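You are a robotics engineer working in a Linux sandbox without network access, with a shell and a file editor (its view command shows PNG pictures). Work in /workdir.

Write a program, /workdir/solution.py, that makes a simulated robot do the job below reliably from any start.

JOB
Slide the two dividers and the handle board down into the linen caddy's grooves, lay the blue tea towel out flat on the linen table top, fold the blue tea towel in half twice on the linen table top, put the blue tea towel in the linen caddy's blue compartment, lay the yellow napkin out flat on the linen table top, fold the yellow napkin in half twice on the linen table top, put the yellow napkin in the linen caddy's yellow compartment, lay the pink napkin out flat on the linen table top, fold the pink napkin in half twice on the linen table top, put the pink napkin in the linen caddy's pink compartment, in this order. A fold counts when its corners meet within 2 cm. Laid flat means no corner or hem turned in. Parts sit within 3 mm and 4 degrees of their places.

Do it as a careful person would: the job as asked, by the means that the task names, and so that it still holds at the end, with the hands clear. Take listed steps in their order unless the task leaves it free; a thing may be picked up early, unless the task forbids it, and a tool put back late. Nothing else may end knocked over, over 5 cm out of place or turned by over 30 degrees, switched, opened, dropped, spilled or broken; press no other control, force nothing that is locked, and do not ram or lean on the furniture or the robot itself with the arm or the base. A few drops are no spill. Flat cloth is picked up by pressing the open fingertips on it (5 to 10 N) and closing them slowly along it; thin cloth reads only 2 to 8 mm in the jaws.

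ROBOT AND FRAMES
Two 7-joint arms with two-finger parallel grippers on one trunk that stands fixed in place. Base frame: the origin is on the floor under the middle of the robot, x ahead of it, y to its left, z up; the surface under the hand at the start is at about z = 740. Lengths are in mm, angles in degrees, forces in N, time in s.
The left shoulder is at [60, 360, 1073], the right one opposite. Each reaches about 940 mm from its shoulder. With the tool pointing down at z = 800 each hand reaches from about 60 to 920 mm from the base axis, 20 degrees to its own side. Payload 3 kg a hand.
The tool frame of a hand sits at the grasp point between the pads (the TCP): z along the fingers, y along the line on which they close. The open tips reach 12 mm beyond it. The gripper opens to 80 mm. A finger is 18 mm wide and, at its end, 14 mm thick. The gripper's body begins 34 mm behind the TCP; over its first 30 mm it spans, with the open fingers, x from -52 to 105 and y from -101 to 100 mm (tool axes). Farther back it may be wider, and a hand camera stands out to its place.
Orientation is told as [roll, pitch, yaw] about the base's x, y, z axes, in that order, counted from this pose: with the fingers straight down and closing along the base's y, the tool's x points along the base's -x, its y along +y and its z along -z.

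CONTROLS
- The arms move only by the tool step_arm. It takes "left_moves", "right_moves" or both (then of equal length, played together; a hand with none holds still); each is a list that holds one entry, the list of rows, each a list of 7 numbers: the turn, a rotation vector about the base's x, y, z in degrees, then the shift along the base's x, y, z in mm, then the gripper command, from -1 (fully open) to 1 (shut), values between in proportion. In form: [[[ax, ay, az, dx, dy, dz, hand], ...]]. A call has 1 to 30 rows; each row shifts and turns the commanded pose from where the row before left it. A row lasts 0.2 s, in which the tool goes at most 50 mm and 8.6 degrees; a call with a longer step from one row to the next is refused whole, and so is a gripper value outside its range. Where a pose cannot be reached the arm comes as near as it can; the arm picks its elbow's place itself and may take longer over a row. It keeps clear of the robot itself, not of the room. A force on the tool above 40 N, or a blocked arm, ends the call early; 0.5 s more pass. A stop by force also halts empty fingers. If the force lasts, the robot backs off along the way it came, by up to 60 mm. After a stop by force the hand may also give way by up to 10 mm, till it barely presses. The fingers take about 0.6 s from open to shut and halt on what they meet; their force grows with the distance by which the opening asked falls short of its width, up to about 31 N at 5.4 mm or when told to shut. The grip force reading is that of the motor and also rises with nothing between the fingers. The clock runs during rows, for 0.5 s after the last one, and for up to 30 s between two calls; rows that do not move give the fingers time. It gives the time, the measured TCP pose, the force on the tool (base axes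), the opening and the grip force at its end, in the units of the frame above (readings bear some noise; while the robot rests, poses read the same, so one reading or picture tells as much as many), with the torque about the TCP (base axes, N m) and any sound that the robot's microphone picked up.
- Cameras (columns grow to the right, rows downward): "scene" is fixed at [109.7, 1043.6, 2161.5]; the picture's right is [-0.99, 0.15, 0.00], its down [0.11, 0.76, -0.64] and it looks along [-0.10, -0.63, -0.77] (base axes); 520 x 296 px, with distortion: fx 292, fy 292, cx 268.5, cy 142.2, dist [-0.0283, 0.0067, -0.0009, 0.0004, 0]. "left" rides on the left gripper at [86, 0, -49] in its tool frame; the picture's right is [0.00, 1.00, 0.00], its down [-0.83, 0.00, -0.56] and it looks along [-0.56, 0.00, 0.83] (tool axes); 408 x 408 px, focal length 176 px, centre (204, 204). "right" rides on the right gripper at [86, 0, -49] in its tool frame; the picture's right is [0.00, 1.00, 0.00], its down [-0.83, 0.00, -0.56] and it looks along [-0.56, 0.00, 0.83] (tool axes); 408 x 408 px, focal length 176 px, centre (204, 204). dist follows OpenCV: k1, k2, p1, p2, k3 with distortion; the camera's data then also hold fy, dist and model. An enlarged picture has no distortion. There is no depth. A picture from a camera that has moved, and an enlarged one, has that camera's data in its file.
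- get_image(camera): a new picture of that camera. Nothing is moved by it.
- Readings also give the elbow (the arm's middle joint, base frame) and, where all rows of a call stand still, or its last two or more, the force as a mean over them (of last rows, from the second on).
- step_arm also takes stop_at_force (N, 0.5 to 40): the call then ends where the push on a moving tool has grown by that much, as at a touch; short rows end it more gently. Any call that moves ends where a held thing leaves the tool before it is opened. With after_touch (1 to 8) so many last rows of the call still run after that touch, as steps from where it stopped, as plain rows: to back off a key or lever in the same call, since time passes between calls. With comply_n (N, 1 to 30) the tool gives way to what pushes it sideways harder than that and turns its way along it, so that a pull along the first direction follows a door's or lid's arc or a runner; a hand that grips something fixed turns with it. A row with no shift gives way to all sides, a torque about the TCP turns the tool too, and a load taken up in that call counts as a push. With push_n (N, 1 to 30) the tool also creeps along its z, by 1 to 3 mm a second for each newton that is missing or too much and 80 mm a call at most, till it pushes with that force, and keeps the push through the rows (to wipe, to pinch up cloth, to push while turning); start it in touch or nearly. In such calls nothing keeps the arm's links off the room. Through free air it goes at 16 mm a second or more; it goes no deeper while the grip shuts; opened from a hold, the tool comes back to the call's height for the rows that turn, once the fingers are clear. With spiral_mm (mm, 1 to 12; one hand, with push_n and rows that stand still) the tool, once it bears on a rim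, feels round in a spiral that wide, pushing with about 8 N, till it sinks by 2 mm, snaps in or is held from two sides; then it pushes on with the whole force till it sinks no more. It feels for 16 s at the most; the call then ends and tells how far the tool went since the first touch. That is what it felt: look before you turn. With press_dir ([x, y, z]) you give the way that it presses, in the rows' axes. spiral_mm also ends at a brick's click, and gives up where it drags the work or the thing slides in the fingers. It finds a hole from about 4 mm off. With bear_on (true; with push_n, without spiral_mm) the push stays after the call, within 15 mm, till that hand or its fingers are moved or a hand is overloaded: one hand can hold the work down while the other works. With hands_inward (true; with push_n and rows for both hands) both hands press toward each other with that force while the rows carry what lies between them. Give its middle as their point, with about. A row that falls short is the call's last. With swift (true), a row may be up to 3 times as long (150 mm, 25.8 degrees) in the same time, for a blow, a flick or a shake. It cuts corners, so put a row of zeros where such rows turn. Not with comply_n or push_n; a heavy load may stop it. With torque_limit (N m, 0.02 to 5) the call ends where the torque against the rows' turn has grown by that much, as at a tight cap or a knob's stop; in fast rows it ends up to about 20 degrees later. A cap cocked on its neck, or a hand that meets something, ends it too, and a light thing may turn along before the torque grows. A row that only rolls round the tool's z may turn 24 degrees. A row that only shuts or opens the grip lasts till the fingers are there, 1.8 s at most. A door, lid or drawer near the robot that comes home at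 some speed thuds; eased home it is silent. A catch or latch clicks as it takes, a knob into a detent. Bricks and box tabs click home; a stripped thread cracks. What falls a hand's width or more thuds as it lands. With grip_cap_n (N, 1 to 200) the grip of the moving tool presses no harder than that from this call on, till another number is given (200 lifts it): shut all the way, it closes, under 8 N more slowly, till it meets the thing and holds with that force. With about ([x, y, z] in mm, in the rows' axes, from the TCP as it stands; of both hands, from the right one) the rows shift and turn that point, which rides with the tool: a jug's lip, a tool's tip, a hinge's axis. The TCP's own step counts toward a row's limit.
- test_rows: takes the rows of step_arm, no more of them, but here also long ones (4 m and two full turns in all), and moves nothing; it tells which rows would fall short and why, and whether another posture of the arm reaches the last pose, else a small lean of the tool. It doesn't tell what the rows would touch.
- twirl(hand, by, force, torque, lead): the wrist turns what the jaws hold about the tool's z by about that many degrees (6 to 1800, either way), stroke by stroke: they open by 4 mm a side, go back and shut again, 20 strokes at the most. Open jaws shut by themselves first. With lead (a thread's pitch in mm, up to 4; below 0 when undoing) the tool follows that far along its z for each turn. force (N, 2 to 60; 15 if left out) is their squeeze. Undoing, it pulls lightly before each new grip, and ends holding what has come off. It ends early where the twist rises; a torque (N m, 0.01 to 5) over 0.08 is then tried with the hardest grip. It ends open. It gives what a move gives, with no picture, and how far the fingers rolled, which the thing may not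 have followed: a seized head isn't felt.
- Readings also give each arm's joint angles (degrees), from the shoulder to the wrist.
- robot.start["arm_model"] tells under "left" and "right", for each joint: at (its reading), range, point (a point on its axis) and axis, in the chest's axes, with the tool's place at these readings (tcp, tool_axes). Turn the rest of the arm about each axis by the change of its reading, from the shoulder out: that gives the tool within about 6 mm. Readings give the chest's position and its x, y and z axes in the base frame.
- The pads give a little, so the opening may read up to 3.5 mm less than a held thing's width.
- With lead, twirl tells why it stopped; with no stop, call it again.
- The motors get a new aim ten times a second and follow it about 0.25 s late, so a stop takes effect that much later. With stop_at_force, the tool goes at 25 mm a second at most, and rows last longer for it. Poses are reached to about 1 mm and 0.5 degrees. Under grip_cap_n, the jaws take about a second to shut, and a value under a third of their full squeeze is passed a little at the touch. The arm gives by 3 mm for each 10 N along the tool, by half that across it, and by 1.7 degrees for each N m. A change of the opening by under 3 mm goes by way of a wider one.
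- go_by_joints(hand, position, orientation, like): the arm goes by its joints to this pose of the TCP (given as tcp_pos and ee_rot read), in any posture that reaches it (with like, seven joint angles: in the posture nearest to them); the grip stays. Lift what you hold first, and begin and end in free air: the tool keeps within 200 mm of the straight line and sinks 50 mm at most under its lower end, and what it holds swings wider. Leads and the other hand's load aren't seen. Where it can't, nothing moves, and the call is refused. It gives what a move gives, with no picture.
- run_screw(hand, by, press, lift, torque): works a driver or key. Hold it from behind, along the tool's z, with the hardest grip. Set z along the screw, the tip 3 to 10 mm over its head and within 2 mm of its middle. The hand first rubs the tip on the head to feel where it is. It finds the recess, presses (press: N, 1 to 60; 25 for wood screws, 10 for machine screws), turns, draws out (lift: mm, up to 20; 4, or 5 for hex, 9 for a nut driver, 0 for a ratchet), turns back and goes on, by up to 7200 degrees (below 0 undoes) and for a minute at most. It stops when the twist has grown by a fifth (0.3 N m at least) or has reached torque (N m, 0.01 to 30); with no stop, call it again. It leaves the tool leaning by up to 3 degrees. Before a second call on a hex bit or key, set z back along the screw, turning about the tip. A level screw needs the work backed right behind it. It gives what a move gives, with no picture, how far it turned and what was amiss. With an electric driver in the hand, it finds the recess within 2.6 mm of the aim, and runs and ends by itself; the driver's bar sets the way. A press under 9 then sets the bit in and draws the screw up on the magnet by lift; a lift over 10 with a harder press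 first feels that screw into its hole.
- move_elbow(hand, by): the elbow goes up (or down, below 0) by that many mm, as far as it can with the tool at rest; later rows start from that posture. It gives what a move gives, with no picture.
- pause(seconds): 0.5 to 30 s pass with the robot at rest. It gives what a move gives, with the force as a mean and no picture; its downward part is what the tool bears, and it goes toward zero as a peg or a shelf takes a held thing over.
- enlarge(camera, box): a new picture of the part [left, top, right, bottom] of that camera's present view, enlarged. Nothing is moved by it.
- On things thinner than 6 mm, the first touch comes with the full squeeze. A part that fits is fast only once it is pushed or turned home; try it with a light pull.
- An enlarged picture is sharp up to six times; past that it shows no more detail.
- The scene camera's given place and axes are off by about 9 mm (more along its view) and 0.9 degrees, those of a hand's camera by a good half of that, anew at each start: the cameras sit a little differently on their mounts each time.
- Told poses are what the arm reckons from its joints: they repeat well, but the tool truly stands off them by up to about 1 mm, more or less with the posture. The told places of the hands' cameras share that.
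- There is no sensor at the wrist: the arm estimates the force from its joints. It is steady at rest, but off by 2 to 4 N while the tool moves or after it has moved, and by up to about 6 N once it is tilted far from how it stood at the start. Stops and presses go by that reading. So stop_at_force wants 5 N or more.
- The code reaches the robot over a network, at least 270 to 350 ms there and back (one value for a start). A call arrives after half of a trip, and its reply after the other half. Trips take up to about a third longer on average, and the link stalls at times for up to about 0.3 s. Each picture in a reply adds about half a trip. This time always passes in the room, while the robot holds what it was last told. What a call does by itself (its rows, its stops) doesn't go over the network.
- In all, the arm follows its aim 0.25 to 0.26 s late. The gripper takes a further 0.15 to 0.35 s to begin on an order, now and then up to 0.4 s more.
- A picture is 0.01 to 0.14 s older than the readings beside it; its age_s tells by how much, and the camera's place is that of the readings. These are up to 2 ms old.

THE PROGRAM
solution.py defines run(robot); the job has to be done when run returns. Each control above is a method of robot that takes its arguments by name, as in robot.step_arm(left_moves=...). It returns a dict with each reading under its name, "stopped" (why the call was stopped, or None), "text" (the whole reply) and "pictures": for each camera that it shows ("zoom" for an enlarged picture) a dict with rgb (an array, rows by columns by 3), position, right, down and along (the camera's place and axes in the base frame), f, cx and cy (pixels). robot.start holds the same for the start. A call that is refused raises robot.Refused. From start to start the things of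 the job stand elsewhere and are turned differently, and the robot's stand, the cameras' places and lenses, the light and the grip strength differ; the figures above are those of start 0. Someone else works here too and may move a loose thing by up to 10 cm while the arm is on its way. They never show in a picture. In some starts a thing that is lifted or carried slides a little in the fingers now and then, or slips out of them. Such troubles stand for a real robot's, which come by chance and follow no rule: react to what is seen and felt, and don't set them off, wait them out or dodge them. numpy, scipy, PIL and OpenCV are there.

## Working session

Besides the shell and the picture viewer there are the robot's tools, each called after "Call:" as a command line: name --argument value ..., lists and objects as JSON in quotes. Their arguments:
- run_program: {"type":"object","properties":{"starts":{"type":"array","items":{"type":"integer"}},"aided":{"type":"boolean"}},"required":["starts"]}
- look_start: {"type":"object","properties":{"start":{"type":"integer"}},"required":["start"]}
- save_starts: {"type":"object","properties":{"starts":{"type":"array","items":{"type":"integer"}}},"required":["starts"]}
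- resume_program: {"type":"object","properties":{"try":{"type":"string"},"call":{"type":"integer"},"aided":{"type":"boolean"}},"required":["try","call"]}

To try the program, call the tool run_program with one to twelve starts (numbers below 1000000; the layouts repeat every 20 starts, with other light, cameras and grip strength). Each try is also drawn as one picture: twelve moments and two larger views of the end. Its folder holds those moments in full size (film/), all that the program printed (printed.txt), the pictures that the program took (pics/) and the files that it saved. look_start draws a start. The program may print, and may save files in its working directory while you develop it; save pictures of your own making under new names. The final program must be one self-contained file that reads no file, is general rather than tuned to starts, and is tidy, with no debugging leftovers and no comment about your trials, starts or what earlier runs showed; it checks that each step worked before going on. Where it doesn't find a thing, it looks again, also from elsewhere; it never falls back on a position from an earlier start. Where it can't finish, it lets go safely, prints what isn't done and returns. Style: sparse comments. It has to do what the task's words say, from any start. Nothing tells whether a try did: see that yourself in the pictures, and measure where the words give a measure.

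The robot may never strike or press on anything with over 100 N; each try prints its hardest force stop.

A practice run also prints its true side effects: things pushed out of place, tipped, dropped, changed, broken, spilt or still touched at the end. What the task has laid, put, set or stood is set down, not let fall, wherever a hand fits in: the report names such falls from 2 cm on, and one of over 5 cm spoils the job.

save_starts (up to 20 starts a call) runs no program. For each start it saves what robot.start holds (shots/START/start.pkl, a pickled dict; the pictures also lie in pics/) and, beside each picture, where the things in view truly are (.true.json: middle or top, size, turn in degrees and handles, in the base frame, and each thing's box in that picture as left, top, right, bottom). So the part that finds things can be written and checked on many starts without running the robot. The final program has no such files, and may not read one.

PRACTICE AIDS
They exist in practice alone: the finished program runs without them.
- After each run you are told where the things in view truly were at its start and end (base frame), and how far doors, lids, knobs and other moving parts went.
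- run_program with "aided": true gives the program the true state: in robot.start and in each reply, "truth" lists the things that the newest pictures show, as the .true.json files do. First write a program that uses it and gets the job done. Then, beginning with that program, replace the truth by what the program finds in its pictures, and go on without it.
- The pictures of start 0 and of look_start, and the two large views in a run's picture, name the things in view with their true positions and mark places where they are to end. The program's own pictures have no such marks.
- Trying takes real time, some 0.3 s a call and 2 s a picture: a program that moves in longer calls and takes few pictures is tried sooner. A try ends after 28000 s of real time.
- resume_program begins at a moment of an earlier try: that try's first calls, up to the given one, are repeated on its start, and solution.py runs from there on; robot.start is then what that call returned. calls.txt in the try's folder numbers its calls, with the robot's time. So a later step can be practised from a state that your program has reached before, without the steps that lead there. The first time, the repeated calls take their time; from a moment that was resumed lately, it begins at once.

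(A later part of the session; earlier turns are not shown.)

```bash
cd /workdir; cat src/c1_caddy.py src/e_run.py; cat exp/dbg.py exp/k0.py exp/k2.py exp/k6.py
```

```text
FLOOR = TABLE + 8
RIM = TABLE + 48
CADDY = vec(262, 125)
PATCH = vec(50, 85)
GREEN = vec(-0.31, 0.15)
MOUNT_DOUBT = vec(4, 4, 8, 0.6, 0.6, 0.6)
# Each compartment's place along the caddy, and its patch's tint against the caddy's green.
COMPARTMENTS = {'yellow': (-166.0, vec(0.24, -0.44)), 'blue': (0.0, vec(-0.17, 0.39)), 'pink': (166.0, vec(0.44, 0.19))}
# The gripper's body, back, camera and wrist: their span in the tool's x, half width and end in z.
HAND_PARTS = ((-24, 24, 101, -34), (-52, 0, 18, -34), (0, 105, 18, -40), (-70, 105, 101, -100))
SQUARE = np.array([(-1, -1), (1, -1), (1, 1), (-1, 1)], float)


def placed(pose, points):
    """Points given in the frame (x, y, heading), in the base frame."""
    points = np.asarray(points, float)
    return pose[:2] + points[..., :1] * along(pose[2]) + points[..., 1:2] * along(pose[2] + 90)


def raised(points, z):
    points = np.asarray(points, float)[..., :2]
    return np.concatenate([points, np.full(points.shape[:-1] + (1,), z)], -1)


def strung(*points):
    """Points every few mm along the line through these."""
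    return np.concatenate([np.linspace(a, b, int(norm(np.subtract(a, b)) / 4) + 2) for a, b in zip(points, points[1:])])


def touches(points, way, opening, margin=4.0):
    """True if the hand would touch the table or one of these points on its way in to this way point."""
    axes = tool_axes(way.turn)
    x, y, z = ((points - way.at) @ axes).T
    hit = (np.abs(x) < 9 + margin) & (np.abs(y) < opening / 2 + 18 + margin - 0.3 * z) & (z < TIP + margin / 2)
    for first, last, half, depth in HAND_PARTS:
        hit |= (x > first - margin) & (x < last + margin) & (np.abs(y) < half + margin) & (z < margin + depth)
        hit |= min((way.at + axes @ (a, b, depth))[2] for a in (first, last) for b in (-half, half)) < TABLE + margin
    return bool(hit.any())


def spot_caddy(view):
    """The caddy's rough pose from its three patches, or None."""
    plan = Plan(view, (100, -800), (1200, 400), FLOOR, 4)
    tint = np.where(plan.seen[..., None], cv2.blur(chroma(plan.rgb), (7, 7)), np.nan)
    best, pose = 0.45, None
    for angle in range(-30, 31, 4):
        def seen_at(*point):
            return np.roll(tint, -np.rint(placed(vec(0, 0, angle), point) / 4).astype(int), (0, 1))

        shares = []
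        for place, contrast in COMPARTMENTS.values():
            for x, y in SQUARE:
                step = seen_at(place + 24 * x, 55 * y) - seen_at(place + 70 * x, 55 * y)
                shares.append(np.clip(1 - np.linalg.norm(step - contrast, axis=-1) / norm(contrast), 0, 1))
        score = cv2.blur(np.nan_to_num(shares).mean(0), (3, 13))
        if score.max() > best:
            best, pose = score.max(), vec(*plan.xy[np.unravel_index(score.argmax(), score.shape)], angle)
    return pose


def patch_levels(view, covered=()):
    tint = chroma(view.rgb, 0.7)
    return {colour: tint @ contrast / (contrast @ contrast)
            for colour, (_, contrast) in COMPARTMENTS.items() if colour not in covered}


def patches(view, levels, pose):
    """The scene of the coloured patches in one view."""
    return [(view, raised(placed(pose, SQUARE * PATCH + (COMPARTMENTS[colour][0], 0)), FLOOR), level)
            for colour, level in levels.items()]


class Table:
    """Where the caddy stands and which part of the table top is free to work on."""

    def __init__(self, arms, eyes):
        self.arms, self.eyes = arms, eyes
        self.filled, self.holder = [], None
        self.caddy = self.find_caddy()
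        views = self.calibrate()
        self.front = self.front_edge(views['right'][::2])
        self.back = self.front + 321
        for hand in HANDS:
            plan = Plan(views[hand][0], (self.front + 10, self.right + 15), (self.back, self.right + 300), TABLE, 2)
            eyes.wood[hand] = commonest(chroma(plan.rgb)[plan.seen])

    @property
    def right(self):
        return placed(self.caddy, SQUARE * CADDY)[:, 1].max()

    def fixtures(self):
        """Points along the top edges of the caddy and on the leaflet's sloping face behind the work place."""
        rim = strung(*raised(placed(self.caddy, SQUARE[[0, 1, 2, 3, 0]] * CADDY), RIM))
        handle = strung(*raised(placed(self.caddy, [(CADDY[0] - 8, -100), (CADDY[0] - 8, 100)]), RIM + 30))
        leaflet = [strung(*((self.front + 491 + 0.3 * up, self.right + y, TABLE + up) for y in (90, 560)))
                   for up in range(0, 280, 20)]
        return np.concatenate([rim, handle, *leaflet])

    def find_caddy(self):
        pose = spot_caddy(View(self.arms.robot.start['pictures']['right']))
        for camera in ((420, -380, 1180), (600, -300, 1180), (350, -150, 1180)):
            if pose is None:
                self.eyes.go('right', camera, vec(0, 15, 0))
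                pose = spot_caddy(self.eyes.whole('right'))
        if pose is None:
            raise Failed('the caddy is not to be seen')
        return pose

    def calibrate(self):
        """Measures the caddy's pose and both cameras' mounts from several sides; gives the views."""
        x, y, _ = self.caddy
        stations = {'right': [((x - 200, y + 50, 1050), (0, 18, 0)), ((x - 80, y - 70, 990), (0, 14, 90)),
                              ((x, y - 20, 1040), (0, 10, 160))],
                    'left': [((x - 240, max(y + 210, -170), 1080), (0, 0, -55)),
                             ((x - 80, max(y + 250, -110), 1100), (0, 0, -115))]}
        views = {hand: [] for hand in HANDS}
        for hand, poses in stations.items():
            for camera, turn in poses:
                self.eyes.go(hand, camera, vec(*turn))
                views[hand].append(self.eyes.whole(hand))
        levels = {view: patch_levels(view) for hand in HANDS for view in views[hand]}

        def scene(values):
            items = []
            for hand, mount in zip(HANDS, values[3:].reshape(2, 6)):
                for view in views[hand]:
                    view.correct(mount)
                    items += patches(view, levels[view], values[:3])
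            return items

        found, agreeing = fit_outlines(np.r_[self.caddy, np.zeros(12)], np.r_[30, 30, 10, MOUNT_DOUBT, MOUNT_DOUBT],
                                       scene, (24, 12, 5, 3))
        if agreeing < 400:
            raise Failed('the caddy could not be measured')
        self.caddy = found[:3]
        self.eyes.mount = dict(zip(HANDS, found[3:].reshape(2, 6)))
        return views

    def front_edge(self, views):
        """The table's near edge: where it cuts off the dark stand of the robot in every view."""
        end = placed(self.caddy, SQUARE * CADDY)[:, 0].min()
        steps = []
        for view in views:
            plan = Plan(view, (end - 150, self.caddy[1] - 100), (end - 4, self.caddy[1] + 280), TABLE)
            light = plan.rgb[..., 0] / (plan.rgb[-10:, :, 0].mean() + 1)
            both = plan.seen[6:] & plan.seen[:-6]
            steps.append(((light[6:] - light[:-6]) * both).mean(1))
        return plan.low[0] + 7 + int(np.argmax(np.min(steps, 0)))

    def measure_caddy(self, hand):
        """Updates the caddy's pose from where the hand stands; true if the patches were seen."""
        view = self.eyes.whole(hand)
        levels, mount = patch_levels(view, self.filled), self.eyes.mount[hand]

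        def scene(values):
            view.correct(mount + np.r_[view.told[1][2] * values[3], 0, 0, 0])
            return patches(view, levels, values[:3])

        found, agreeing = fit_outlines(np.r_[self.caddy, 0], (20, 20, 5, 1), scene, (16, 6, 2.5))
        if agreeing > 55:
            self.caddy = found[:3]
        return agreeing > 55

    def refind_caddy(self):
        for aside in ((-110, -60), (0, -20), (-180, 30)):
            self.eyes.go('right', raised(self.caddy[:2] + aside, 1100), vec(0, 15, 90))
            if self.measure_caddy('right'):
                return
            pose = spot_caddy(self.eyes.whole('right'))
            if pose is not None:
                self.caddy = pose
        raise Failed('the caddy is not to be seen')


def run(robot):
    arms = Arms(robot)
    eyes = Eyes(robot, arms)
    to_do = [f'fit the {board.name}' for board in BOARDS] + [f'lay out, fold and stow the {cloth.name}' for cloth in CLOTHS]
    try:
        table = Table(arms, eyes)
        fitter = Fitter(arms, eyes, table)
        for board in BOARDS:
            fitter.fit(board)
            del to_do[0]
        fitter.restore_holder()
        for cloth in CLOTHS:
            Linen(cloth, arms, eyes, table, fitter.obstacles).put_away()
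            del to_do[0]
    except (Failed, robot.Refused) as reason:
        print(f'Stopped: {reason}. Not done: {"; ".join(to_do)}.')
    arms.release()


import time, pickle
np.set_printoptions(precision=1, suppress=True, linewidth=200)
T0 = time.time()
class D: n = 0; truth = None; t = 0; tag = 'pic'; now = {}
def log(*a):
    with open('log.txt', 'a') as f: print('[%4.0f %4.0f]' % (time.time() - T0, D.t), *a, file=f)
def things(name, truth=None): return [t for t in (truth or D.truth or []) if t['name'] == name]
def cs(name):
    t = things(name)
    if not t: return None
    C = np.array(t[0]['own_corners'])
    return f"{C.astype(int).tolist()} o={t[0]['lies_open']} top={t[0]['top_z']:.0f}".replace(', ', ',')
def sides(name):
    t = things(name)
    if not t: return None
    C = np.array(t[0]['own_corners']); return np.linalg.norm(C - np.roll(C, -1, 0), axis=1).astype(int).tolist()
class Spy:
    def __init__(s, robot):
        s.robot = robot; s.start = robot.start; s.Refused = robot.Refused; D.truth = robot.start.get('truth'); D.now = dict(robot.start)
    def __getattr__(s, name):
        def call(**k):
            r = getattr(s.robot, name)(**k)
            if r.get('truth'): D.truth = r['truth']
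            if 'time_s' in r and 'left_tcp_pos' in r: D.t = r['time_s']; D.now.update(r)
            if name != 'test_rows':
                if r.get('stopped') and 'stop_at_force' not in k: log('STOP', r['stopped'][:90], list(k), [(D.now[h + '_tcp_pos'], D.now[h + '_force']) for h in HANDS] if 'limit' in r['stopped'] else '')
                for l in r['text'].split('\n'):
                    if 'out of reach' in l: log('REACH', l[:5], l[l.find('('):][:130], D.now[l.split()[0] + '_tcp_pos'])
            for cam, p in (r.get('pictures') or {}).items():
                D.n += 1; n = 'p%03d_%s' % (D.n, D.tag)
                pickle.dump({**p, 'truth': r.get('truth'), 'hand': k.get('camera'), 'state': {a: v for a, v in D.now.items() if a not in ('pictures', 'text', 'truth', 'arm_model')}}, open(n + '.pkl', 'wb'))
            return r
        return call
def draw(plan, sh, name=None, marks=(), text=''):
    im = np.clip(plan.rgb * 1.2, 0, 255).astype(np.uint8)[..., ::-1].copy()
    P = lambda p: tuple(int(round(v)) for v in (np.array(p[:2]) - plan.low)[::-1])
    if sh is not None:
        for c in sh.corners:
            if c.quality > .15:
                cv2.circle(im, P(c.at), 3, (0, 0, 255), -1); cv2.putText(im, '%d' % min(9, c.quality * 10), P(c.at - c.inward * 16), 0, .6, (255, 255, 255), 2)
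    for t in things(name):
        for c in t['own_corners']: cv2.drawMarker(im, P(c), (255, 255, 0), cv2.MARKER_TILTED_CROSS, 12, 2)
    for m in marks: cv2.circle(im, P(m), 11, (0, 255, 0), 2)
    cv2.putText(im, text, (4, 22), 0, .7, (255, 255, 255), 2)
    cv2.imwrite('v%03d.png' % D.n, im)
LAY = [[809.0, -18.0], [721.0, -40.0], [761.0, -163.0], [770.0, -61.0], [771.0, -183.0], [824.0, -4.0], [770.0, -195.0], [811.0, -50.0], [787.0, -100.0], [671.0, 31.0], [865.0, -122.0], [824.0, -167.0], [809.0, -129.0], [785.0, 75.0], [813.0, -46.0], [720.0, -61.0], [817.0, -20.0], [832.0, -146.0], [768.0, 90.0], [771.0, -191.0]]
def layout(robot):
    c = things('caddy handle board', robot.start['truth'])[0]['centre'][:2]
    return int(np.argmin(np.linalg.norm(np.array(LAY) - c, axis=1)))
NAMES = ['blue tea towel', 'yellow napkin', 'pink napkin']
def hook(cls, name, after=None, before=None):
    f = getattr(cls, name)
    def g(self, *a, **k):
        if before: before(self, *a)
        r = f(self, *a, **k)
        if after:
            o = after(self, r, *a)
            if o is not None: return o
        return r
    setattr(cls, name, g)
def tag(t):
    def f(*a): D.tag = t
    return f
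def boards(): return [(t['centre'], t['yaw'], t['tilt']) for t in D.truth or [] if 'board' in t['name'] or 'div' in t['name']]
def C(s):
    t = things(s.cloth.name); return np.array(t[0]['own_corners']) if t else None
def op(s):
    t = things(s.cloth.name); return t[0]['lies_open'] if t else -1
def gaps(s):
    c = C(s); return c is not None and np.round([norm(c[i] - c[j]) for i, j in ((0, 1), (1, 2), (2, 3), (3, 0), (0, 2), (1, 3))]).astype(int).tolist()
def ob(o): return o and f'mid {o.middle.round()} f {o.facing:.0f} d {o.depth:.0f} w {o.width:.0f}'
def on_look(s, sh, *a):
    if D.t > D.cap: raise Failed('too long')
    D.last = (s.plan, sh, f'{s.cloth.colour[0]} {op(s)}', D.n); draw(s.plan, sh, s.cloth.name, [], D.last[2])
    pickle.dump(dict(mount=s.eyes.mount, wood=s.eyes.wood, caddy=s.table.caddy, front=s.table.front, holder=s.table.holder), open('cal.pkl', 'wb'))
    log('look', D.n, s.cloth.colour, f'area {sh.area / s.cloth.long / s.cloth.short:.2f} open {op(s)}')
def pre_pinch(s, grips):
    draw(D.last[0], D.last[1], s.cloth.name, [g.at for g in grips.values()], D.last[2])
def rel(s, facing, origin):
    c = C(s)
    return c is not None and np.round(np.c_[(c[:, :2] - origin) @ along(facing), (c[:, :2] - origin) @ along(facing + 90), c[:, 2] - 740]).astype(int).tolist()
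hook(Linen, 'look', on_look, tag('look'))
hook(Linen, 'pinch', None, pre_pinch)
hook(Linen, 'gather', lambda s, r, g: log(' pinch', s.holds(g), [(h[0], s.arms.width(h), int(w.turn[2]), round(float(s.arms.at(h)[2]))) for h, w in g.items()], D.pressed), lambda s, g: setattr(D, 'pressed', [(round(float(s.arms.force(h)[2])), round(float(s.arms.at(h)[2]), 1)) for h in g]))
hook(Linen, 'stance', lambda s, r, g: log(' grasp', round(float(g.score), 2), int(norm(np.subtract(*g.ends))), 'whole' * bool(g.whole), 'edge' * g.side, 'OK' if r else 'no'))
hook(Linen, 'touch_down', lambda s, r, g, *a: None if r else log(' NO TOUCH', [(s.arms.at(h), w.at, s.arms.force(h)[2]) for h, w in g.items()]))
hook(Linen, 'tighten', lambda s, r, *a: log(' taut', r and round(r), [s.arms.width(h) for h in HANDS]))
hook(Linen, 'dog_eared', lambda s, r, *a: log(' EAR') if r else None, tag('corner')); hook(Linen, 'shortest_hem', None, lambda s, *a: log(' tuck'))
hook(Linen, 'stowing', None, lambda s, l, y, t: log(' route', y, t))
for n in ('turn_out', 'spread', 'smooth', 'trail', 'put_down'): hook(Linen, n, None, lambda s, *a, n=n: log(' ' + n))
hook(Linen, 'choose_lane', lambda s, r: log('LANE', s.cloth.colour, round(s.lane), 'right', round(s.table.right), 'front', round(s.table.front)), tag('lane'))
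def on_flat(s, r, sh):
    if sh.area < .9 * s.cloth.long * s.cloth.short: return
    o = oblong(sh); log('FLAT' if r else 'not flat', ob(o), np.linalg.norm(o.corners - np.roll(o.corners, -1, 0), axis=1).round(), np.round([sh.depth(c) for c in o.corners]), 'true', gaps(s), rel(s, o.facing, o.middle))
hook(Linen, 'is_flat', on_flat)
def on_measure(s, r, middle, size, corners):
    sh = D.last[1]; o = oblong(sh); log('FOLD', bool(r), ob(o), 'excess', *[(spans(sh, o, c) - size).round() for c in corners], np.round([sh.depth(c) for c in o.corners]), 'true', gaps(s), rel(s, o.facing, o.middle))
    if len(corners) == 1 and D.close:
        c = raised(o.corners[1] + (-12, 12), TABLE + 4); D.tag = 'corner'; s.eyes.go('right', c + (20, -60, 170), SQUARE_ON['right'] + (0, 12, 0))
        v = s.eyes.close_up('right', [c + (x, y, 0) for x in (-45, 45) for y in (-45, 45)]); cv2.imwrite('s%03d_corner.png' % D.n, np.ascontiguousarray(v.rgb[..., ::-1]))
D.close = False
hook(Linen, 'measure', on_measure); hook(Linen, 'shove', None, lambda s, p, by: log('shove', p.round(), round(by)))
def shot(s, h, name):
    p = s.arms.at(h); D.tag = name; v = s.eyes.close_up(h, [p + (x, y, z) for x in (-75, 60) for y in (-70, 70) for z in (20, -25)])
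    cv2.imwrite('s%03d_%s.png' % (D.n, name), np.ascontiguousarray(v.rgb[..., ::-1])); log(' ', name, s.arms.width(h), gaps(s), rel(s, 0, p[:2]))
hook(Linen, 'edge_lean', lambda s, r, w: log(' station', r, np.round(list(w.values()))))
hook(Linen, 'far_hem', lambda s, r, w: log(' far', r and round(r), 'depth', round(w.depth), 'true', rel(s, 0, vec(s.table.front, s.place[1]))), tag('far'))
hook(Linen, 'fetch', None, lambda s: log(' fetch'))
hook(Linen, 'clasp', lambda s, r, *a: log(' clasp', bool(r), [s.arms.width(h) for h in HANDS]))
hook(Linen, 'line_up', lambda s, r, f: log(' line_up', r and [(w.at.round(), w.turn.round()) for w in r[2][-1].values()]))
hook(Linen, '__init__', lambda s, *a: setattr(D, 'linen', s))
hook(Arms, 'poise', None, lambda s, h, f=0: log(' poise', f) if h == 'left' and f not in (30, 70) else None)
def on_stowed(s, r, packet):
    c = placed(s.table.caddy, (COMPARTMENTS[s.cloth.colour][0], 0)); p = D.points; w = np.histogram(p[:, 1], np.arange(-130, 131, 2))[0] / 2; w = w[w > 109]
    log('STOW', r, 'out', (np.abs(p) > (86, 126)).any(1).sum(), 2 * len(w) - round(packet.width), len(w) and round(np.median(w) - packet.depth), gaps(s), rel(s, 0, c))
hook(Linen, 'stowed', on_stowed, tag('stowed')); hook(Linen, 'in_caddy', lambda s, r, *a: setattr(D, 'points', r))
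def tb(board): return things('white divider' if board.height == 40 else 'caddy handle board')
hook(Fitter, 'find', None, tag('find')); hook(Fitter, 'rescue', None, lambda s, b, p, k: log('rescue', b.name, p.round()))
hook(Fitter, 'slide_in', lambda s, r, *a: None if r else log('NOT IN', [s.arms.width(h) for h in HANDS]))
hook(Fitter, 'fit', lambda s, r, b: log('seated', b.name, 'holder', s.table.holder.round(), [t['centre'] for t in things('slotted holder')]))
_run = run
def run(robot):
    robot = Spy(robot); D.cap = 1750; log('layout', layout(robot) if D.truth else '?')
    try: _run(robot)
    except Exception:
        import traceback; log(traceback.format_exc()[-700:]); raise
    log('END')

def dump(a, T, F, t, b):
    place = vec(*t['centre'][:2], t['yaw']); h = 'right'
    for lean in (0, 6, 12, 18):
        hold = F.hold_at(h, place, IN_HOLDER, b.height - 7, lean, 20); up = Way(hold.at - tool_axes(hold.turn)[:, 2] * 30 + (0, 0, 70), hold.turn, 28)
        if a.can({h: [up, hold]}): break
    a.follow({h: [up, Way(hold.at - tool_axes(hold.turn)[:, 2] * 30), hold, Way(), Way(opening=SHUT)]}, step=30)
    a.follow({h: [Way(hold.at + (0, 0, 40)), Way(hold.at + (-40, 0, 140)), Way((400, T.right - 450, 900), SQUARE_ON[h]), Way(opening=40)]})
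def dropped(s, r, board, pose, hand, *a):
    if r and D.drop is not None:
        dx, tilt = D.drop; D.drop = None; A = s.arms
        A.move({hand: Way(A.at(hand) + (dx, 0, 0), leaning(A.turn(hand), vec(1, 0), tilt))}); A.grip([hand], 14, rest=3); A.grip([hand], SHUT); log('DROPPED')
hook(Fitter, 'pick', dropped)
def on_find(s, r, b, f):
    log('find', r.round(), 'true', [(t['centre'], t['yaw'], t['tilt']) for t in tb(b)], [(t['centre'][:2], t['yaw']) for t in things('slotted holder')])
    if D.t > 300: raise Failed('too long')
def tb(board): return things('white divider' if board.height == 40 else 'caddy handle board')
hook(Fitter, 'find', on_find, tag('find')); hook(Fitter, 'rescue', lambda s, r, *a: log('rescued', r), lambda s, b, p, k: log('rescue', b.name, p.round()))
hook(Fitter, 'slide_in', lambda s, r, *a: None if r else log('NOT IN', [s.arms.width(h) for h in HANDS])); hook(Fitter, 'drag', lambda s, r, sp, pull, *a: log(' drag', r, sp.round(), pull.round(), [s.arms.turn(h).round() for h in HANDS if s.arms.at(h)[2] < 900]))
hook(Fitter, 'find_holder', lambda s, r: log('holder', r, 'home', s.home.round(), [(t['centre'][:2], t['yaw']) for t in things('slotted holder')])); hook(Fitter, 'take_again', lambda s, r, h, w: log('again', s.arms.width(h)))
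hook(Fitter, 'let_go', None, lambda s, h, *a: log(' letgo', h, s.arms.width(h), s.arms.at(h).round(), s.arms.turn(h).round())); hook(Fitter, 'reseat', lambda s, r, b, h, *a: log(' reseat', s.arms.width(h), s.arms.at(h).round()))
hook(Fitter, 'hand_over', lambda s, r, *a: log('handed', r))
hook(Fitter, 'fit', lambda s, r, b: log('seated', b.name))
CASES = {0: (0, 8, -4), 1: (1, 9, 5), 2: (0, -9, 5), 4: (2, 14, -4), 5: (2, 14, -2), 8: (2, 0, 6), 10: (2, 14, -4), 13: (2, 12, -8), 15: (2, 16, -3),
         9: (1, 12, -8), 11: (1, 14, -8), 18: (0, 10, -6)}
def run(robot):
    robot = Spy(robot); k = layout(robot); which, *D.drop = CASES[k]; log('layout', k); truth = robot.start['truth']
    a = Arms(robot); e = Eyes(robot, a)
    try:
        T = Table(a, e); F = Fitter(a, e, T); a.move({'left': a.make_room('left', 150)})
        ts = sorted([t for t in truth if 'board' in t['name'] or 'div' in t['name']], key=lambda t: t['centre'][0])
        for t, b in list(zip(ts, BOARDS))[:which]: dump(a, T, F, t, b)
        F.fit(BOARDS[which])
        if which == 2: F.restore_holder()
    except Failed as f: log('FAILED', f)
    except Exception:
        import traceback; log(traceback.format_exc()[-700:])
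    log('END')
```

```bash
cd /workdir; sed -n 1,300p src/c2_boards.py
```

```text
Board = namedtuple('Board', 'name groove height')
Grip = namedtuple('Grip', 'hand way edgewise offset up')
BOARDS = (Board('near divider', -83.0, 40.0), Board('far divider', 83.0, 40.0), Board('handle board', -249.0, 70.0))
HALF_BOARD = 119.5
WAIST = 20.0
IN_HOLDER = TABLE + 5
SLOT = 38.0
HOLDER = vec(55, 70)
HOLDER_TOP = TABLE + 17
OFF_CENTRE = 45.0
CARRY = TABLE + 75

# A board's pose is its middle, WAIST above its foot, then its heading, pitch and roll.


def board_axes(poses):
    """The directions along a board, through it and up it."""
    return np.moveaxis(Rotation.from_euler('ZYX', np.asarray(poses)[..., 3:], degrees=True).as_matrix(), -1, 0)


def board_top(board, run):
    return np.interp(np.abs(run), (55, HALF_BOARD), (board.height, 40)) - WAIST


def board_corners(board, pose):
    runs = (-HALF_BOARD, HALF_BOARD, -55, 55)[:2 if board.height == 40 else 4]
    face = [(run, -WAIST) for run in runs[:2]] + [(run, board_top(board, run)) for run in runs]
    return pose[:3] + np.array([(run, side, up) for run, up in face for side in (-3, 3)]) @ board_axes(pose)


def board_edges(board, pose):
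    run = np.linspace(-HALF_BOARD, HALF_BOARD, 60)
    edges = [np.c_[run, 0 * run, up] for up in (board_top(board, run), 0 * run, 0 * run - WAIST)]
    return pose[:3] + np.concatenate(edges) @ board_axes(pose)


def upright(place, foot):
    return vec(place[0], place[1], foot + WAIST, place[2], 0, 0)


def board_level(view, wood):
    """1 where the picture is white or pale green, 0 on the wood."""
    u, v = np.moveaxis(chroma(view.rgb, 1.0) - wood, -1, 0)
    return np.clip((v - u) / 0.28, -0.2, 1.2)


def board_evidence(board, view, wood):
    """Where the picture has this board's colour."""
    u, v = np.moveaxis(chroma(view.rgb, 0.7) - wood, -1, 0)
    light = cv2.GaussianBlur(view.rgb[..., 1].astype(np.float32), (0, 0), 0.7)
    light /= np.median(light[np.hypot(u, v) <= np.percentile(np.hypot(u, v), 20)])
    towel = cv2.morphologyEx((v - u > 0.75).astype(np.uint8), cv2.MORPH_CLOSE, np.ones((9, 9)))
    pale = ramp(v - u, 0.08, 0.18) * ramp(v - u, 0.8, 0.65) * (1 - towel) * ramp(u + v, 0.25, 0.18)
    if board.height > 40:
        own = pale * ramp(u + v, 0.06, -0.06) * ramp(light, 2.0, 1.6)
    else:
        own = pale * (1 - ramp(u + v, -0.04, -0.1) * ramp(light, 2.0, 1.6)) * ramp(light, 0.6, 0.9)
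    return np.where(view.past_fingers(), own, np.nan)


def changes(view, before):
    """Where a picture differs from an earlier one taken from the same place."""
    rows, columns = np.indices(view.rgb.shape[:2]) + 0.5
    earlier = sample(before.rgb, before.pixel(view.ground(np.dstack([columns, rows]), FLOOR + 15)))
    now, then = (np.log(cv2.GaussianBlur(rgb.astype(np.float32), (0, 0), 0.9) + 8) for rgb in (view.rgb, earlier))
    step = np.nan_to_num(now - then)
    return ramp(np.abs(step - np.median(step, (0, 1))).max(-1), 0.04, 0.14)


def board_scores(board, poses, evidence):
    """How well boards in these poses fill the evidence of each view, with none just outside their outlines."""
    along_it, through, up = (axis[:, None] for axis in board_axes(poses))
    run = np.linspace(-112, 112, 12)[:, None]
    middle = poses[:, None, :3]
    foot, top = (middle + along_it * run + up * height for height in (-WAIST, board_top(board, run)))
    ends = np.concatenate([middle + along_it * end + up * height for end in (-126, 126) for height in (-14, 0, 14)], 1)
    scores = []
    for view, image in evidence:
        def seen(*points, unknown):
            return np.nan_to_num(sample(image, view.pixel(np.concatenate(points, 1))), nan=unknown).mean(1)

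        side = np.cross(along_it, view.position - middle)
        side /= np.linalg.norm(side, axis=-1, keepdims=True) * np.sign((side * up).sum(-1, keepdims=True) + 1e-9)
        thick = 3 * np.abs((side * through).sum(-1, keepdims=True))
        inside = seen(foot + side * (1.5 - thick), (2 * foot + top) / 3, top + side * (thick - 1.5), unknown=0.3)
        outside = seen(foot - side * (thick + 4), top + side * (thick + 4), unknown=0.2)
        scores.append(inside - 0.8 * outside - 0.2 * seen(ends, unknown=0.2))
    return np.mean(scores, 0)


def search_boards(board, evidence, low, high, standing):
    """Likely poses of such boards within the box, best first, each with its score."""
    random = np.random.default_rng(0)
    heights = [IN_HOLDER + 36] if standing else np.arange(TABLE + 4, RIM + 45, 6)
    cells = np.stack(np.meshgrid(np.arange(low[0], high[0], 3), np.arange(low[1], high[1], 3), heights), -1)
    cells = cells.reshape(len(cells), -1, 3)
    support = np.mean([np.nan_to_num(sample(image, view.pixel(cells)), nan=0.3) for view, image in evidence], 0)
    cells = cells[support > min(0.7, 0.75 * support.max())]
    if len(cells) < 10:
        return []
    first, second = cells[random.integers(len(cells), size=(2, 200000))]
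    span = np.linalg.norm(second - first, axis=1)
    first, second, span = (a[(span > 60) & (span < 235)][:6000] for a in (first, second, span))
    if not len(span):
        return []
    way = (second - first) / span[:, None]
    poses = np.c_[(first + second) / 2 + way * ((HALF_BOARD - span / 2) * random.uniform(-1, 1, len(span)))[:, None],
                  np.degrees(np.arctan2(way[:, 1], way[:, 0])), -np.degrees(np.arcsin(way[:, 2])),
                  random.choice((-90, -45, 0, 0, 45, 90), len(span))]
    spread = vec(1, 1, 1, 0.6, 0.6, 3)
    if standing:
        poses[:, [2, 4, 5]] = IN_HOLDER + WAIST, 0, 0
        spread *= (1, 1, 0, 1, 0, 0)

    def rated(poses):
        along_it, _, up = board_axes(poses)
        lowest = poses[:, 2] - HALF_BOARD * np.abs(along_it[:, 2]) - WAIST * np.abs(up[:, 2])
        outside = (poses[:, :2] < low) | (poses[:, :2] > high)
        return board_scores(board, poses, evidence) - 0.02 * np.maximum(TABLE - lowest, 0) - outside.any(1)

    poses = poses[np.argsort(-rated(poses))[:120]]
    for turn, size in enumerate(np.geomspace(6, 0.5, 36)):
        steps = random.normal(size=(len(poses), 24, 6)) * spread * size * (random.random((len(poses), 24, 6)) < 0.5)
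        steps[..., :3] += board_axes(poses)[0][:, None] * random.normal(size=(len(poses), 24, 1)) * 2 * size
        steps[:, 0] = 0
        tries = poses[:, None] + steps
        scores = rated(tries.reshape(-1, 6)).reshape(len(poses), -1)
        order = np.argsort(-scores.max(1))[:max(24, 120 - 12 * turn)]
        poses, scores = tries[order, scores.argmax(1)[order]], scores.max(1)[order]
    return list(zip(scores, poses))


def stands(pose):
    along_it, through, _ = board_axes(pose)
    return abs(along_it[2]) < 0.07 and abs(through[2]) < 0.25 and pose[2] < IN_HOLDER + WAIST + 7


def spot_holder(plan, facing):
    """Where the plan, in cells of 2 mm, best shows the holder's ribs, facing about this way."""
    warmth = np.clip(plan.rgb[..., 0] - plan.rgb[..., 2], 0, None)
    grid = np.stack(np.meshgrid(*[np.arange(-90, 91, 2)] * 2, indexing='ij'), -1)
    found = []
    for angle in facing + np.arange(-45, 46, 3):
        over, on = grid @ along(angle), grid @ along(angle + 90)
        ribs = -np.cos(4 * np.pi * over / SLOT) * (np.abs(over) < 1.375 * SLOT) * (np.abs(on) < HOLDER[1])
        score = cv2.filter2D(warmth, -1, ribs - ribs.mean(), borderType=cv2.BORDER_REPLICATE)
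        found.append((score.max(), *plan.xy[np.unravel_index(score.argmax(), score.shape)], angle))
    return vec(*max(found)[1:])


def approach(way, gap):
    """Way points in free air above a way point, and this far short of it along the fingers."""
    near = way._replace(at=way.at - tool_axes(way.turn)[:, 2] * gap)
    return [near._replace(at=raised(near.at - tool_axes(way.turn)[:, 2] * 25, max(CLEAR + 30, near.at[2] + 30))), near]


class Fitter:
    """Takes the boards from wherever they are and slides them into their grooves."""

    def __init__(self, arms, eyes, table):
        self.arms, self.eyes, self.table = arms, eyes, table
        self.seated, self.waiting, self.before, self.home = [], [], None, None
        self.low = vec(table.front - 10, table.right - 290)
        self.high = vec(table.front + 500, table.right + 400)

    def survey(self, aside):
        """Three views of the caddy and the table beside it."""
        x, y = (self.low + self.high) / 2
        corners = raised(self.low + (self.high - self.low) * (SQUARE + 1) / 2, FLOOR)
        stations = [((x - 170, y - 20, 1200), 0), ((min(x + 110, 640), min(y + 60, -100), 1170), 0), ((x - 20, y - 200, 1200), 30)]
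        return [self.eyes.aim('right', vec(*camera) + aside, corners, yaw) for camera, yaw in stations]

    def evidence(self, board, views):
        return [(view, board_evidence(board, view, self.eyes.wood['right'])) for view in views]

    def beside_caddy(self, board, views, standing=True):
        """The poses of the boards of this kind that are not yet in the caddy, nearest first."""
        evidence, found = self.evidence(board, views), []
        for _ in range(2 if board is BOARDS[0] else 1):
            best = search_boards(board, evidence, (self.low[0], self.table.right + 60), self.high, standing)[:1]
            if best and best[0][0] > (0.4 if standing else 0.6):
                found.append(best[0][1])
                for view, image in evidence:
                    outline = cv2.convexHull(view.pixel(board_corners(board, found[-1])).astype(np.int32))
                    cv2.fillConvexPoly(image, outline, 0)
                    cv2.polylines(image, [outline], True, 0, 3)
        return sorted(found, key=lambda pose: pose[0])

    def refined(self, board, pose, views):
        levels = [board_level(view, self.eyes.wood['right']) for view in views]
        return fit_outlines(pose, vec(8, 8, 10, 4, 4, 25),
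                            lambda p: [(view, board_corners(board, p), level) for view, level in zip(views, levels)], (10, 6, 4))[0]

    def displaced(self, board, views, least):
        """The pose of such a board where the scene has changed since its first sight, or None."""
        evidence = [(view, image * changes(view, before)) for (view, image), before in zip(self.evidence(board, views), self.before)]
        best = search_boards(board, evidence, self.low, self.high, False)[:1]
        return self.refined(board, best[0][1], views) if best and best[0][0] > least else None

    def find(self, board, misses):
        """The board's pose: where the scene has changed since its first sight, or else beside the caddy."""
        views, pose = self.survey((0, 0, 0)), None
        standing = self.beside_caddy(board, views)
        if self.before is not None:
            pose = self.displaced(board, views, 0.55 if len(standing) > (board is BOARDS[0]) else 0.37)
        if pose is None and misses % 3 == 2:
            pose = next((self.refined(board, p, views) for p in self.beside_caddy(board, views, False)), None)
        if pose is None and standing:
            pose = standing[0]
            if self.before is None:
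                self.before = views
                self.note_holder(board, pose)
        for aside in ((-40, 130, -30), (-90, -70, -60)):
            if pose is None:
                views = self.survey(aside)
                standing = self.beside_caddy(board, views)
                pose = next(iter(standing or self.beside_caddy(board, views, False)), None)
        if pose is None:
            raise Failed(f'the {board.name} is not to be seen')
        if self.table.holder is None:
            self.note_holder(board, pose)
        others = [(board, p) for p in standing if board is BOARDS[0] and abs((p - pose)[:2] @ along(p[3] + 90)) > 18]
        if board is not BOARDS[-1]:
            others += [(BOARDS[-1], p) for p in self.beside_caddy(BOARDS[-1], views)]
        self.waiting = [board_edges(*other) for other in others]
        return pose

    def note_holder(self, board, pose):
        """The holder lies under a board that has not been touched yet."""
        facing = wrap(pose[3] + 90, 0, 180)
        self.table.holder = vec(*(pose[:2] + along(facing) * SLOT * (1 - BOARDS.index(board))), facing)

    def obstacles(self):
        seated = [board_edges(board, upright(self.groove(board), FLOOR)) for board in self.seated]
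        return np.concatenate([self.table.fixtures(), *seated, *self.waiting])

    def groove(self, board):
        return vec(*placed(self.table.caddy, (board.groove, 0)), self.table.caddy[2] + 90)

    def bench(self):
        return vec(max(self.table.front + 145, 404), self.table.right + 120, 0)

    def holds(self, hand, least=2, most=12):
        return least < self.arms.width(hand) < most

    def reaches(self, hand, stops):
        """Clears the other hand away if this one can go through these way points."""
        other = OTHER[hand]
        aside = self.arms.make_room(other, SIDE[other] * max(SIDE[other] * stop.at[1] for stop in stops))
        if not self.arms.can({hand: stops, other: [aside] * len(stops)}):
            return False
        self.arms.move({other: aside})
        return True

    def hold_at(self, hand, place, foot, height, lean=0.0, offset=OFF_CENTRE):
        """The way point at which this hand holds an upright board at this height over its foot."""
        turn = closing_along(hand, place[2] + 90)
        outboard = tool_axes(turn)[:, 0]
        turn = leaning(turn, along(wrap(place[2] + 90, 0, 180)), lean)
        return Way(vec(*place[:2], foot) + outboard * offset - tool_axes(turn)[:, 2] * height, turn)

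    def at_groove(self, board, hand, height):
        return [self.hold_at(hand, self.groove(board) - (8, 0, 0), foot, height) for foot in (CARRY, FLOOR)]

    def choose_hold(self, board, place):
        """A hand that reaches both the board and its groove, how high it grips and how far it leans."""
        for lean in (0, 4, 8, 12):
            for hand in ('right', 'left'):
                height = next((h for h in board.height - vec(10, 7, 4) if not touches(
                    self.obstacles(), self.hold_at(hand, place, IN_HOLDER, h, lean), 0, 3)), board.height - 1)
                stops = [self.hold_at(hand, place + (8, 0, 0), foot, height, lean) for foot in (CARRY, IN_HOLDER, CARRY)]
                if self.reaches(hand, stops + self.at_groove(board, hand, height)):
                    return hand, height, lean
        return None

    def measure(self, board, hand, corners_for, start, doubt):
        """Fits the board's outline in a close-up of its outboard half; None if it is not there."""
        axes, at = tool_axes(self.arms.turn(hand)), self.arms.at(hand)
        view = self.eyes.close_up(hand, [at + axes @ p for p in ((112, 0, 45), (5, 0, 20))])
        level = board_level(view, self.eyes.wood[hand])
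        found, agreeing = fit_outlines(start, doubt, lambda values: [(view, corners_for(values), level)], (14, 6, 2))
        return found if agreeing > 16 else None

    def pick(self, board, pose, hand, height, lean):
        """Grips a standing board and lifts it; gives the grip's height over its foot, or None."""
        arms, place = self.arms, pose[[0, 1, 3]]
        foot = TABLE if norm(place[:2] - self.bench()[:2]) < 60 else IN_HOLDER
        opening = 28 if board.height == 40 else 52
        over = self.hold_at(hand, place, foot + 48, board.height - 1, lean)
        arms.follow({hand: [Way(over.at + (0, 0, 60), over.turn, opening), over]})

        def leaning_pose(p):
            pose = upright(p, foot) + (0, 0, 0, 0, 0, p[3])
            return pose + np.r_[(board_axes(pose)[2] - (0, 0, 1)) * WAIST, 0, 0, 0]

        found = self.measure(board, hand, lambda p: board_corners(board, leaning_pose(p)), np.r_[place, 0], (10, 10, 4, 3))
        if found is None:
            return None
```

```bash
cd /workdir; sed -n 300,570p src/c2_boards.py
```

```text
            return None
        place, hold = found[:3], self.hold_at(hand, found[:3], foot, height, lean)
        slant = raised(board_axes(leaning_pose(found))[2] + tool_axes(hold.turn)[:, 2], 0) * height * (0.8 if opening < 30 else 0.3)
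        arms.move({hand: Way(hold.at + slant - tool_axes(hold.turn)[:, 2] * 30, hold.turn)})
        if not arms.move({hand: Way(hold.at + slant)}, step=8, stop_at_force=12):
            arms.follow({hand: [hold, Way(opening=SHUT)]})
        height = arms.at(hand)[2] - foot
        if not self.holds(hand):
            arms.grip([hand], opening)
            return None
        arms.follow({hand: [Way(arms.at(hand) - tool_axes(hold.turn)[:, 2] * 25),
                            self.hold_at(hand, place, CARRY, height, lean)]}, step=12)
        return height

    def in_hand(self, board, hand, height):
        """The board's pose in the tool's frame, taken with y and z reversed."""
        axes, at = tool_axes(self.arms.turn(hand)) * (1, -1, -1), self.arms.at(hand)
        return self.measure(board, hand, lambda p: at + board_corners(board, p) @ axes.T,
                            vec(-OFF_CENTRE, 0, WAIST - height, 0, 0, 0), (10, 0.7, 0.15, 0.4, 0.6, 0.3))

    def above_groove(self, board, hand, grip, foot):
        place = self.groove(board)
        turn = closing_along(hand, place[2] + 90) - (0, 0, grip[3])
        return Way(vec(*place[:2], foot + WAIST) - tool_axes(turn) @ (grip[:3] * (1, -1, -1)), turn)

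    def threading(self, board, entry):
        """Way points that feed the far end of the board into its groove, and then the end under the camera."""
        outboard, sideways, _ = tool_axes(entry.turn).T
        middle = raised(self.groove(board), RIM)

        def way(out, near, far):
            (near_aside, near_up), (far_aside, far_up) = near, far
            tilt, swing = np.degrees(vec(near_up - far_up, near_aside - far_aside) / (2 * HALF_BOARD))
            turn = leaning(entry.turn, outboard, tilt) - (0, 0, swing)
            shift = outboard * out + sideways * (near_aside + far_aside) / 2 + (0, 0, (near_up + far_up) / 2)
            return Way(middle + shift + tool_axes(turn) @ tool_axes(entry.turn).T @ (entry.at - middle), turn)

        parts = np.linspace(0, 1, 45)
        sweep = 3 * np.sin(6 * np.pi * parts) * np.minimum(1, 4 - 4 * parts)
        return ([way(1, (aside, 12 - 7 * part), (aside, 3 - 10 * part)) for part, aside in zip(parts, sweep)]
                + [way(max(-3.5, 1 - 30 * part), (aside, 5 - 16 * part), (0, -7 - 3 * part)) for part, aside in zip(parts, sweep)])

    def slide_in(self, board, hand, height):
        """Lines the held board up with its grooves and lowers it; true if it went all the way down."""
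        arms, grip = self.arms, self.in_hand(board, hand, height)
        if grip is None or abs(grip[4]) > 4:
            return False
        high, low = (self.above_groove(board, hand, grip, foot) for foot in (CARRY, RIM + 10))
        inland = vec(max(0, self.table.front + 140 - high.at[0]), 0, 0)
        arms.follow({hand: [Way(high.at + inland, high.turn), Way(low.at + inland * 0.6 + (0, 0, 4)), low]}, step=25)
        if not self.holds(hand) or not self.table.measure_caddy(hand):
            return False
        entry = self.above_groove(board, hand, grip, RIM)
        ways = self.threading(board, entry)
        arms.settle(hand, ways[0], 1.0)
        aim = entry.at - 1.5 * tool_axes(entry.turn)[:, 0]
        if not arms.follow({hand: ways + [Way(aim - (0, 0, 14), entry.turn)]}, stop_at_force=18):
            arms.move({hand: Way(aim - (0, 0, 50), entry.turn)}, step=5, stop_at_force=8)
        return self.holds(hand) and arms.at(hand)[2] - entry.at[2] < FLOOR - RIM + 7

    def press_home(self, board, hand):
        """Lets go and presses on the board's top; true if that is where it belongs at both ends."""
        arms, top = self.arms, FLOOR + board.height + TIP
        arms.follow({hand: [Way(opening=26), Way((*arms.at(hand)[:2], top + 20))]}, step=15)
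        heights = []
        for run in (45, -45):
            spot = placed(self.groove(board), (run, 0))
            arms.move({hand: Way((*spot, top + 15), None, SHUT)}, step=25, rest=2)
            arms.move({hand: Way((*spot, top - 8))}, step=4, stop_at_force=7)
            heights.append(arms.at(hand)[2] - top)
            arms.shift([hand], (0, 0, 15))
        arms.rise(TABLE + 150)
        return np.abs(heights).max() < 3.5

    def take_again(self, hand, way):
        """Grips a board that did not go home where it was let go, and draws it out."""
        arms = self.arms
        arms.move({hand: Way(way.at + (0, 0, 50), way.turn, 34)}, step=25, rest=1)
        arms.move({hand: way}, step=8, stop_at_force=7)
        arms.grip([hand], SHUT)
        if not self.holds(hand):
            self.let_go(hand)

    def reseat(self, board, hand, height, offset=OFF_CENTRE):
        """Stands the held board on the free table and slides the loosened fingers to their usual place on it."""
        arms, runs = self.arms, np.arange(30.0, 115)
        arms.move({hand: Way((*arms.at(hand)[:2], max(arms.at(hand)[2], CARRY + 20 + height)))}, step=12)
        stops = [self.hold_at(hand, self.bench(), foot, height, 0, offset) for foot in (CARRY + 20, TABLE + 45, TABLE - 25)]
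        arms.follow({hand: stops[:2]}, step=25)
        if self.holds(hand):
            arms.move({hand: stops[2]}, step=5, stop_at_force=10)
        slide = np.inf
        for _ in range(4):
            if slide > 30 and self.holds(hand):
                view, outboard = self.eyes.whole(hand), tool_axes(stops[2].turn)[:, 0]
                line = view.pixel(raised(arms.at(hand) + outboard * runs[:, None], TABLE))
                beyond = sample(board_level(view, self.eyes.wood[hand]), line[None])[0] < 0.5
                slide = runs[beyond].min(initial=runs[-1]) - HALF_BOARD + OFF_CENTRE
                usual = raised(arms.at(hand) + outboard * slide, TABLE + board.height - 10)
                arms.follow({hand: [Way(opening=12), Way(usual, stops[2].turn), Way(), Way(opening=SHUT)]}, step=10)
        return board.height - 10

    def let_go(self, hand, opening=30):
        self.arms.grip([hand], opening, rest=1)
        self.arms.shift([hand], -50 * tool_axes(self.arms.turn(hand))[:, 2], step=15)

    def rescue_grips(self, board, pose):
        """Grips that fit on a fallen board, best first."""
        along_it, through, up = board_axes(pose)
        if board.height == 40 and up[2] < 0:
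            up = -up
        flat, grips = through * np.sign(through[2]), []
        for run, sense, hand in product((55, -55, 78, -78, 100, -100, 30, -30, 0), (1, -1), HANDS):
            top = board_top(board, run)
            for point, outward, opening in ((up * (top - 8), up, 34.0), (up * (top - WAIST) / 2 + flat * 8, flat, min(80, top + WAIST + 24))):
                axes = np.array([sense * along_it, np.cross(-outward, sense * along_it), -outward]).T
                turn = Rotation.from_matrix(axes * (-1, 1, -1)).as_euler('xyz', degrees=True)
                turn[2] = wrap(turn[2], -80 * SIDE[hand])
                way, awkward = Way(pose[:3] + along_it * run + point, turn, opening), abs(turn[2] + 80 * SIDE[hand])
                cost = 2 * (1 - outward[2]) + abs(abs(run) - 55) / 100 + 0.5 * (run * sense < 30) + awkward / 400 - SIDE[hand] * way.at[1] / 3000
                if outward[2] > 0.55 and awkward < 115:
                    grips.append((cost, Grip(hand, way, outward is up, run * sense, up)))
        obstacles = self.obstacles()
        for _, grip in sorted(grips, key=lambda item: item[0]):
            high, back = approach(grip.way, 45)
            bench = self.hold_at(grip.hand, self.bench(), CARRY, 30, 0, grip.offset)
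            if not touches(obstacles, grip.way, grip.way.opening, 3) and self.reaches(grip.hand, [high, back, grip.way, high, bench]):
                yield grip

    def rescue(self, board, pose, fumbles):
        """Takes up a board that lies, leans or stands out of reach.

        Gives the hand and its grip's height if it can go on to the groove; else it leaves the board better placed."""
        arms, grips = self.arms, list(islice(self.rescue_grips(board, pose), fumbles % 4 + 1))
        if (not grips or fumbles % 3 == 2) and self.drag_clear(board, pose, fumbles // 3) or not grips:
            return None
        hand, way, edgewise, offset, up = grips[-1]
        self.reaches(hand, [way])
        arms.follow({hand: approach(way, 45)})
        arms.move({hand: Way(way.at + tool_axes(way.turn)[:, 2] * (3 if edgewise else 8))}, step=6, stop_at_force=7)
        arms.shift([hand], (0, 0, 0.5))
        arms.grip([hand], SHUT)
        edgewise = self.holds(hand) and (edgewise or board.height == 40)
        if not edgewise and not self.holds(hand, 30, 76):
            return self.let_go(hand, way.opening)
        arms.shift([hand], (0, 0, 90), step=12)
        if not edgewise and offset >= 30:
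            handed = self.hand_over(board, hand, offset, np.sign(tool_axes(way.turn)[:, 1] @ up))
            if handed:
                hand, offset, edgewise = OTHER[hand], handed, True
        if edgewise:
            height = self.reseat(board, hand, board_top(board, offset) + WAIST - 8, offset)
            return (hand, height) if self.holds(hand) and self.reaches(hand, self.at_groove(board, hand, height)) else self.let_go(hand)
        stops = [self.hold_at(hand, self.bench(), z, TIP, 0, offset) for z in (CARRY + 30, TABLE + 30, TABLE - 5)]
        arms.follow({hand: stops[:2]}, step=25)
        arms.move({hand: stops[2]}, step=5, stop_at_force=7)
        self.let_go(hand, way.opening)

    def drag(self, spot, pull, opening=SHUT, facing=0.0, swing=0.0):
        """Presses the fingertips on this spot and draws it along the table; false if no hand can."""
        arms, obstacles = self.arms, self.obstacles()
        for (lean, yaw), hand in product(((0, 0), (0, 90), (10, 0), (18, 180), (32, 180)), ('right', 'left')):
            turn = leaning(vec(0, 0, facing - yaw * SIDE[hand]), along(facing), lean)
            touch = Way(spot - TIP * tool_axes(turn)[:, 2], turn, opening)
            end = Way(touch.at + pull, turn + (0, 0, swing))
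            sunk = [way._replace(at=raised(way.at, DOWN + 4)) for way in (touch, end)] if opening == SHUT else [touch, end]
            if not any(touches(obstacles, way, opening, 2) for way in sunk) and self.reaches(hand, [*approach(touch, 18), touch, end]):
                arms.follow({hand: approach(touch, 18)})
                arms.move({hand: Way(raised(touch.at, DOWN - 4))}, step=5, stop_at_force=6)
                arms.press([hand], 6)
                arms.move({hand: Way(arms.at(hand) + pull - (0, 0, 1.5), end.turn)}, step=7)
                arms.rise()
                return True
        return False

    def drag_clear(self, board, pose, skip):
        """Slides a board to where a grip fits on it: lengthwise if that will do, else towards the robot."""
        along_it, table = board_axes(pose)[0], self.table
        if pose[1] < table.right:
            return False
        along_it = along_it * np.copysign(1, -along_it[1])
        level, middle, inland = unit(raised(along_it, 0)), pose[:3] + (0, 0, 3), raised(self.bench()[:2] + (0, 25) - pose[:2], 0)
        room = (pose[1] + HALF_BOARD * along_it[1] - table.right - 14) / max(-level[1], 0.1)
        pulls = [(middle + along_it * 102, level * np.clip(room, 0, 90)), (middle - along_it * 102, level * -80)]
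        if pose[2] > TABLE + 14 or norm(pose[:2] - table.holder[:2]) < 60:
            pulls += [(middle + along_it * run, vec(-by, 0, 0)) for by in (40, 70) for run in (102, 0)]
        else:
            pulls = [(middle + along_it * run, unit(inland) * min(150, norm(inland))) for run in (0, 80, -80)] + pulls
        pulls = [(spot, pull) for spot, pull in pulls if norm(pull) > 25]
        useful = (item for item in np.roll(pulls, -skip, 0) if any(self.rescue_grips(board, pose + np.r_[item[1], 0, 0, 0])))
        self.home = table.holder if self.home is None else self.home
        return any(self.drag(*item) for item in useful) or any(self.drag(*item) for item in pulls[::-1])

    def find_holder(self):
        """The empty holder's pose, from its pale ribs and dark slots."""
        low, high = self.home[:2] - (230, 190), self.home[:2] + (130, 190)
        corners = raised(low + (high - low) * (SQUARE + 1) / 2, HOLDER_TOP)
        view = self.eyes.aim('right', vec(min(self.home[0] - 100, 620), min(self.home[1], -60), 1130), corners, 0)
        return spot_holder(Plan(view, low, high, HOLDER_TOP, 2), self.home[2])

    def restore_holder(self):
        """Slides the holder back if it came along with a dragged board."""
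        for attempt in range(4 if self.home is not None else 0):
            pose = self.table.holder = self.find_holder()
            back = self.home - pose
            if attempt == 3 or norm(back[:2]) < 22 and abs(back[2]) < 12:
                return
            self.drag(raised(pose, HOLDER_TOP), raised(back, 0), 70, pose[2], back[2])

    def hand_over(self, board, giver, offset, upward):
        """Passes a board held flat to the other hand, which takes its top edge; gives that grip's offset, or None."""
        arms, taker, side = self.arms, OTHER[giver], SIDE[giver]
        taken = max(OFF_CENTRE, 110 - offset)
        up = vec(0, -side, 1) / np.sqrt(2)
        for upward in (upward, -upward)[:2 if board.height == 40 else 1]:
            yaws = (0, 180 * side) if upward == -side else (-180 * side, 0)
            turns = [leaning(vec(0, 0, yaw), (0, toward), 45) for yaw, toward in zip(yaws, (-side, side))]
            (give_x, _, give_z), (take_x, _, take_z) = (tool_axes(turn).T for turn in turns)
            for x, y in ((150, 0), (190, 0), (150, 80), (150, -80), (110, 0), (230, 0)):
                middle = vec(self.table.front + x, max(y, self.table.right + 60), TABLE + 170)
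                give = Way(middle + give_x * offset + up * (board_top(board, offset) - WAIST) / 2 - give_z * 8, turns[0])
                take = Way(middle + take_x * taken + up * (board_top(board, taken) - 8), turns[1], 40)
                ready = Way(take.at - take_z * 90, take.turn, 40)
                away = Way(give.at - give_z * 70)
                if arms.can({giver: [give, Way(), away], taker: [ready, take, Way()]}):
                    arms.rise(TABLE + 170)
                    arms.move({giver: give, taker: ready}, step=30)
                    if self.holds(giver, 30, 76) and not arms.move({taker: take}, step=8, stop_at_force=8):
                        arms.grip([taker], SHUT)
                    if not self.holds(taker):
                        arms.follow({taker: [Way(opening=40), ready]})
                        arms.move({taker: arms.make_room(taker, self.bench()[1])})
                        return None
                    arms.follow({giver: [Way(opening=80), away]}, step=15)
                    arms.move({giver: arms.make_room(giver, self.bench()[1])})
                    return taken
        return None

    def fit(self, board):
        arms, self.before = self.arms, None
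        misses = fumbles = 0
        for _ in range(16):
            pose = self.find(board, misses)
            choice = self.choose_hold(board, pose[[0, 1, 3]]) if stands(pose) and pose[1] > self.table.right + 60 else None
            if choice:
                hand, height = choice[0], self.pick(board, pose, *choice)
                misses += height is None
            else:
                hand, height = self.rescue(board, pose, fumbles) or (None, None)
                fumbles += 1
            for _ in range(5):
                if height is None or not self.holds(hand):
                    break
                if arms.at(hand)[2] < RIM + height:
                    arms.shift([hand], (0, 0, CARRY - TABLE), step=15)
                if self.slide_in(board, hand, height):
                    held = Way(arms.at(hand), arms.turn(hand))
                    if self.press_home(board, hand):
                        self.seated.append(board)
                        self.waiting = []
                        return
                    self.take_again(hand, held)
                if self.holds(hand):
                    height = self.reseat(board, hand, height)
            if height is not None and self.holds(hand):
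                self.let_go(hand)
        raise Failed(f'the {board.name} would not go into its grooves')
```

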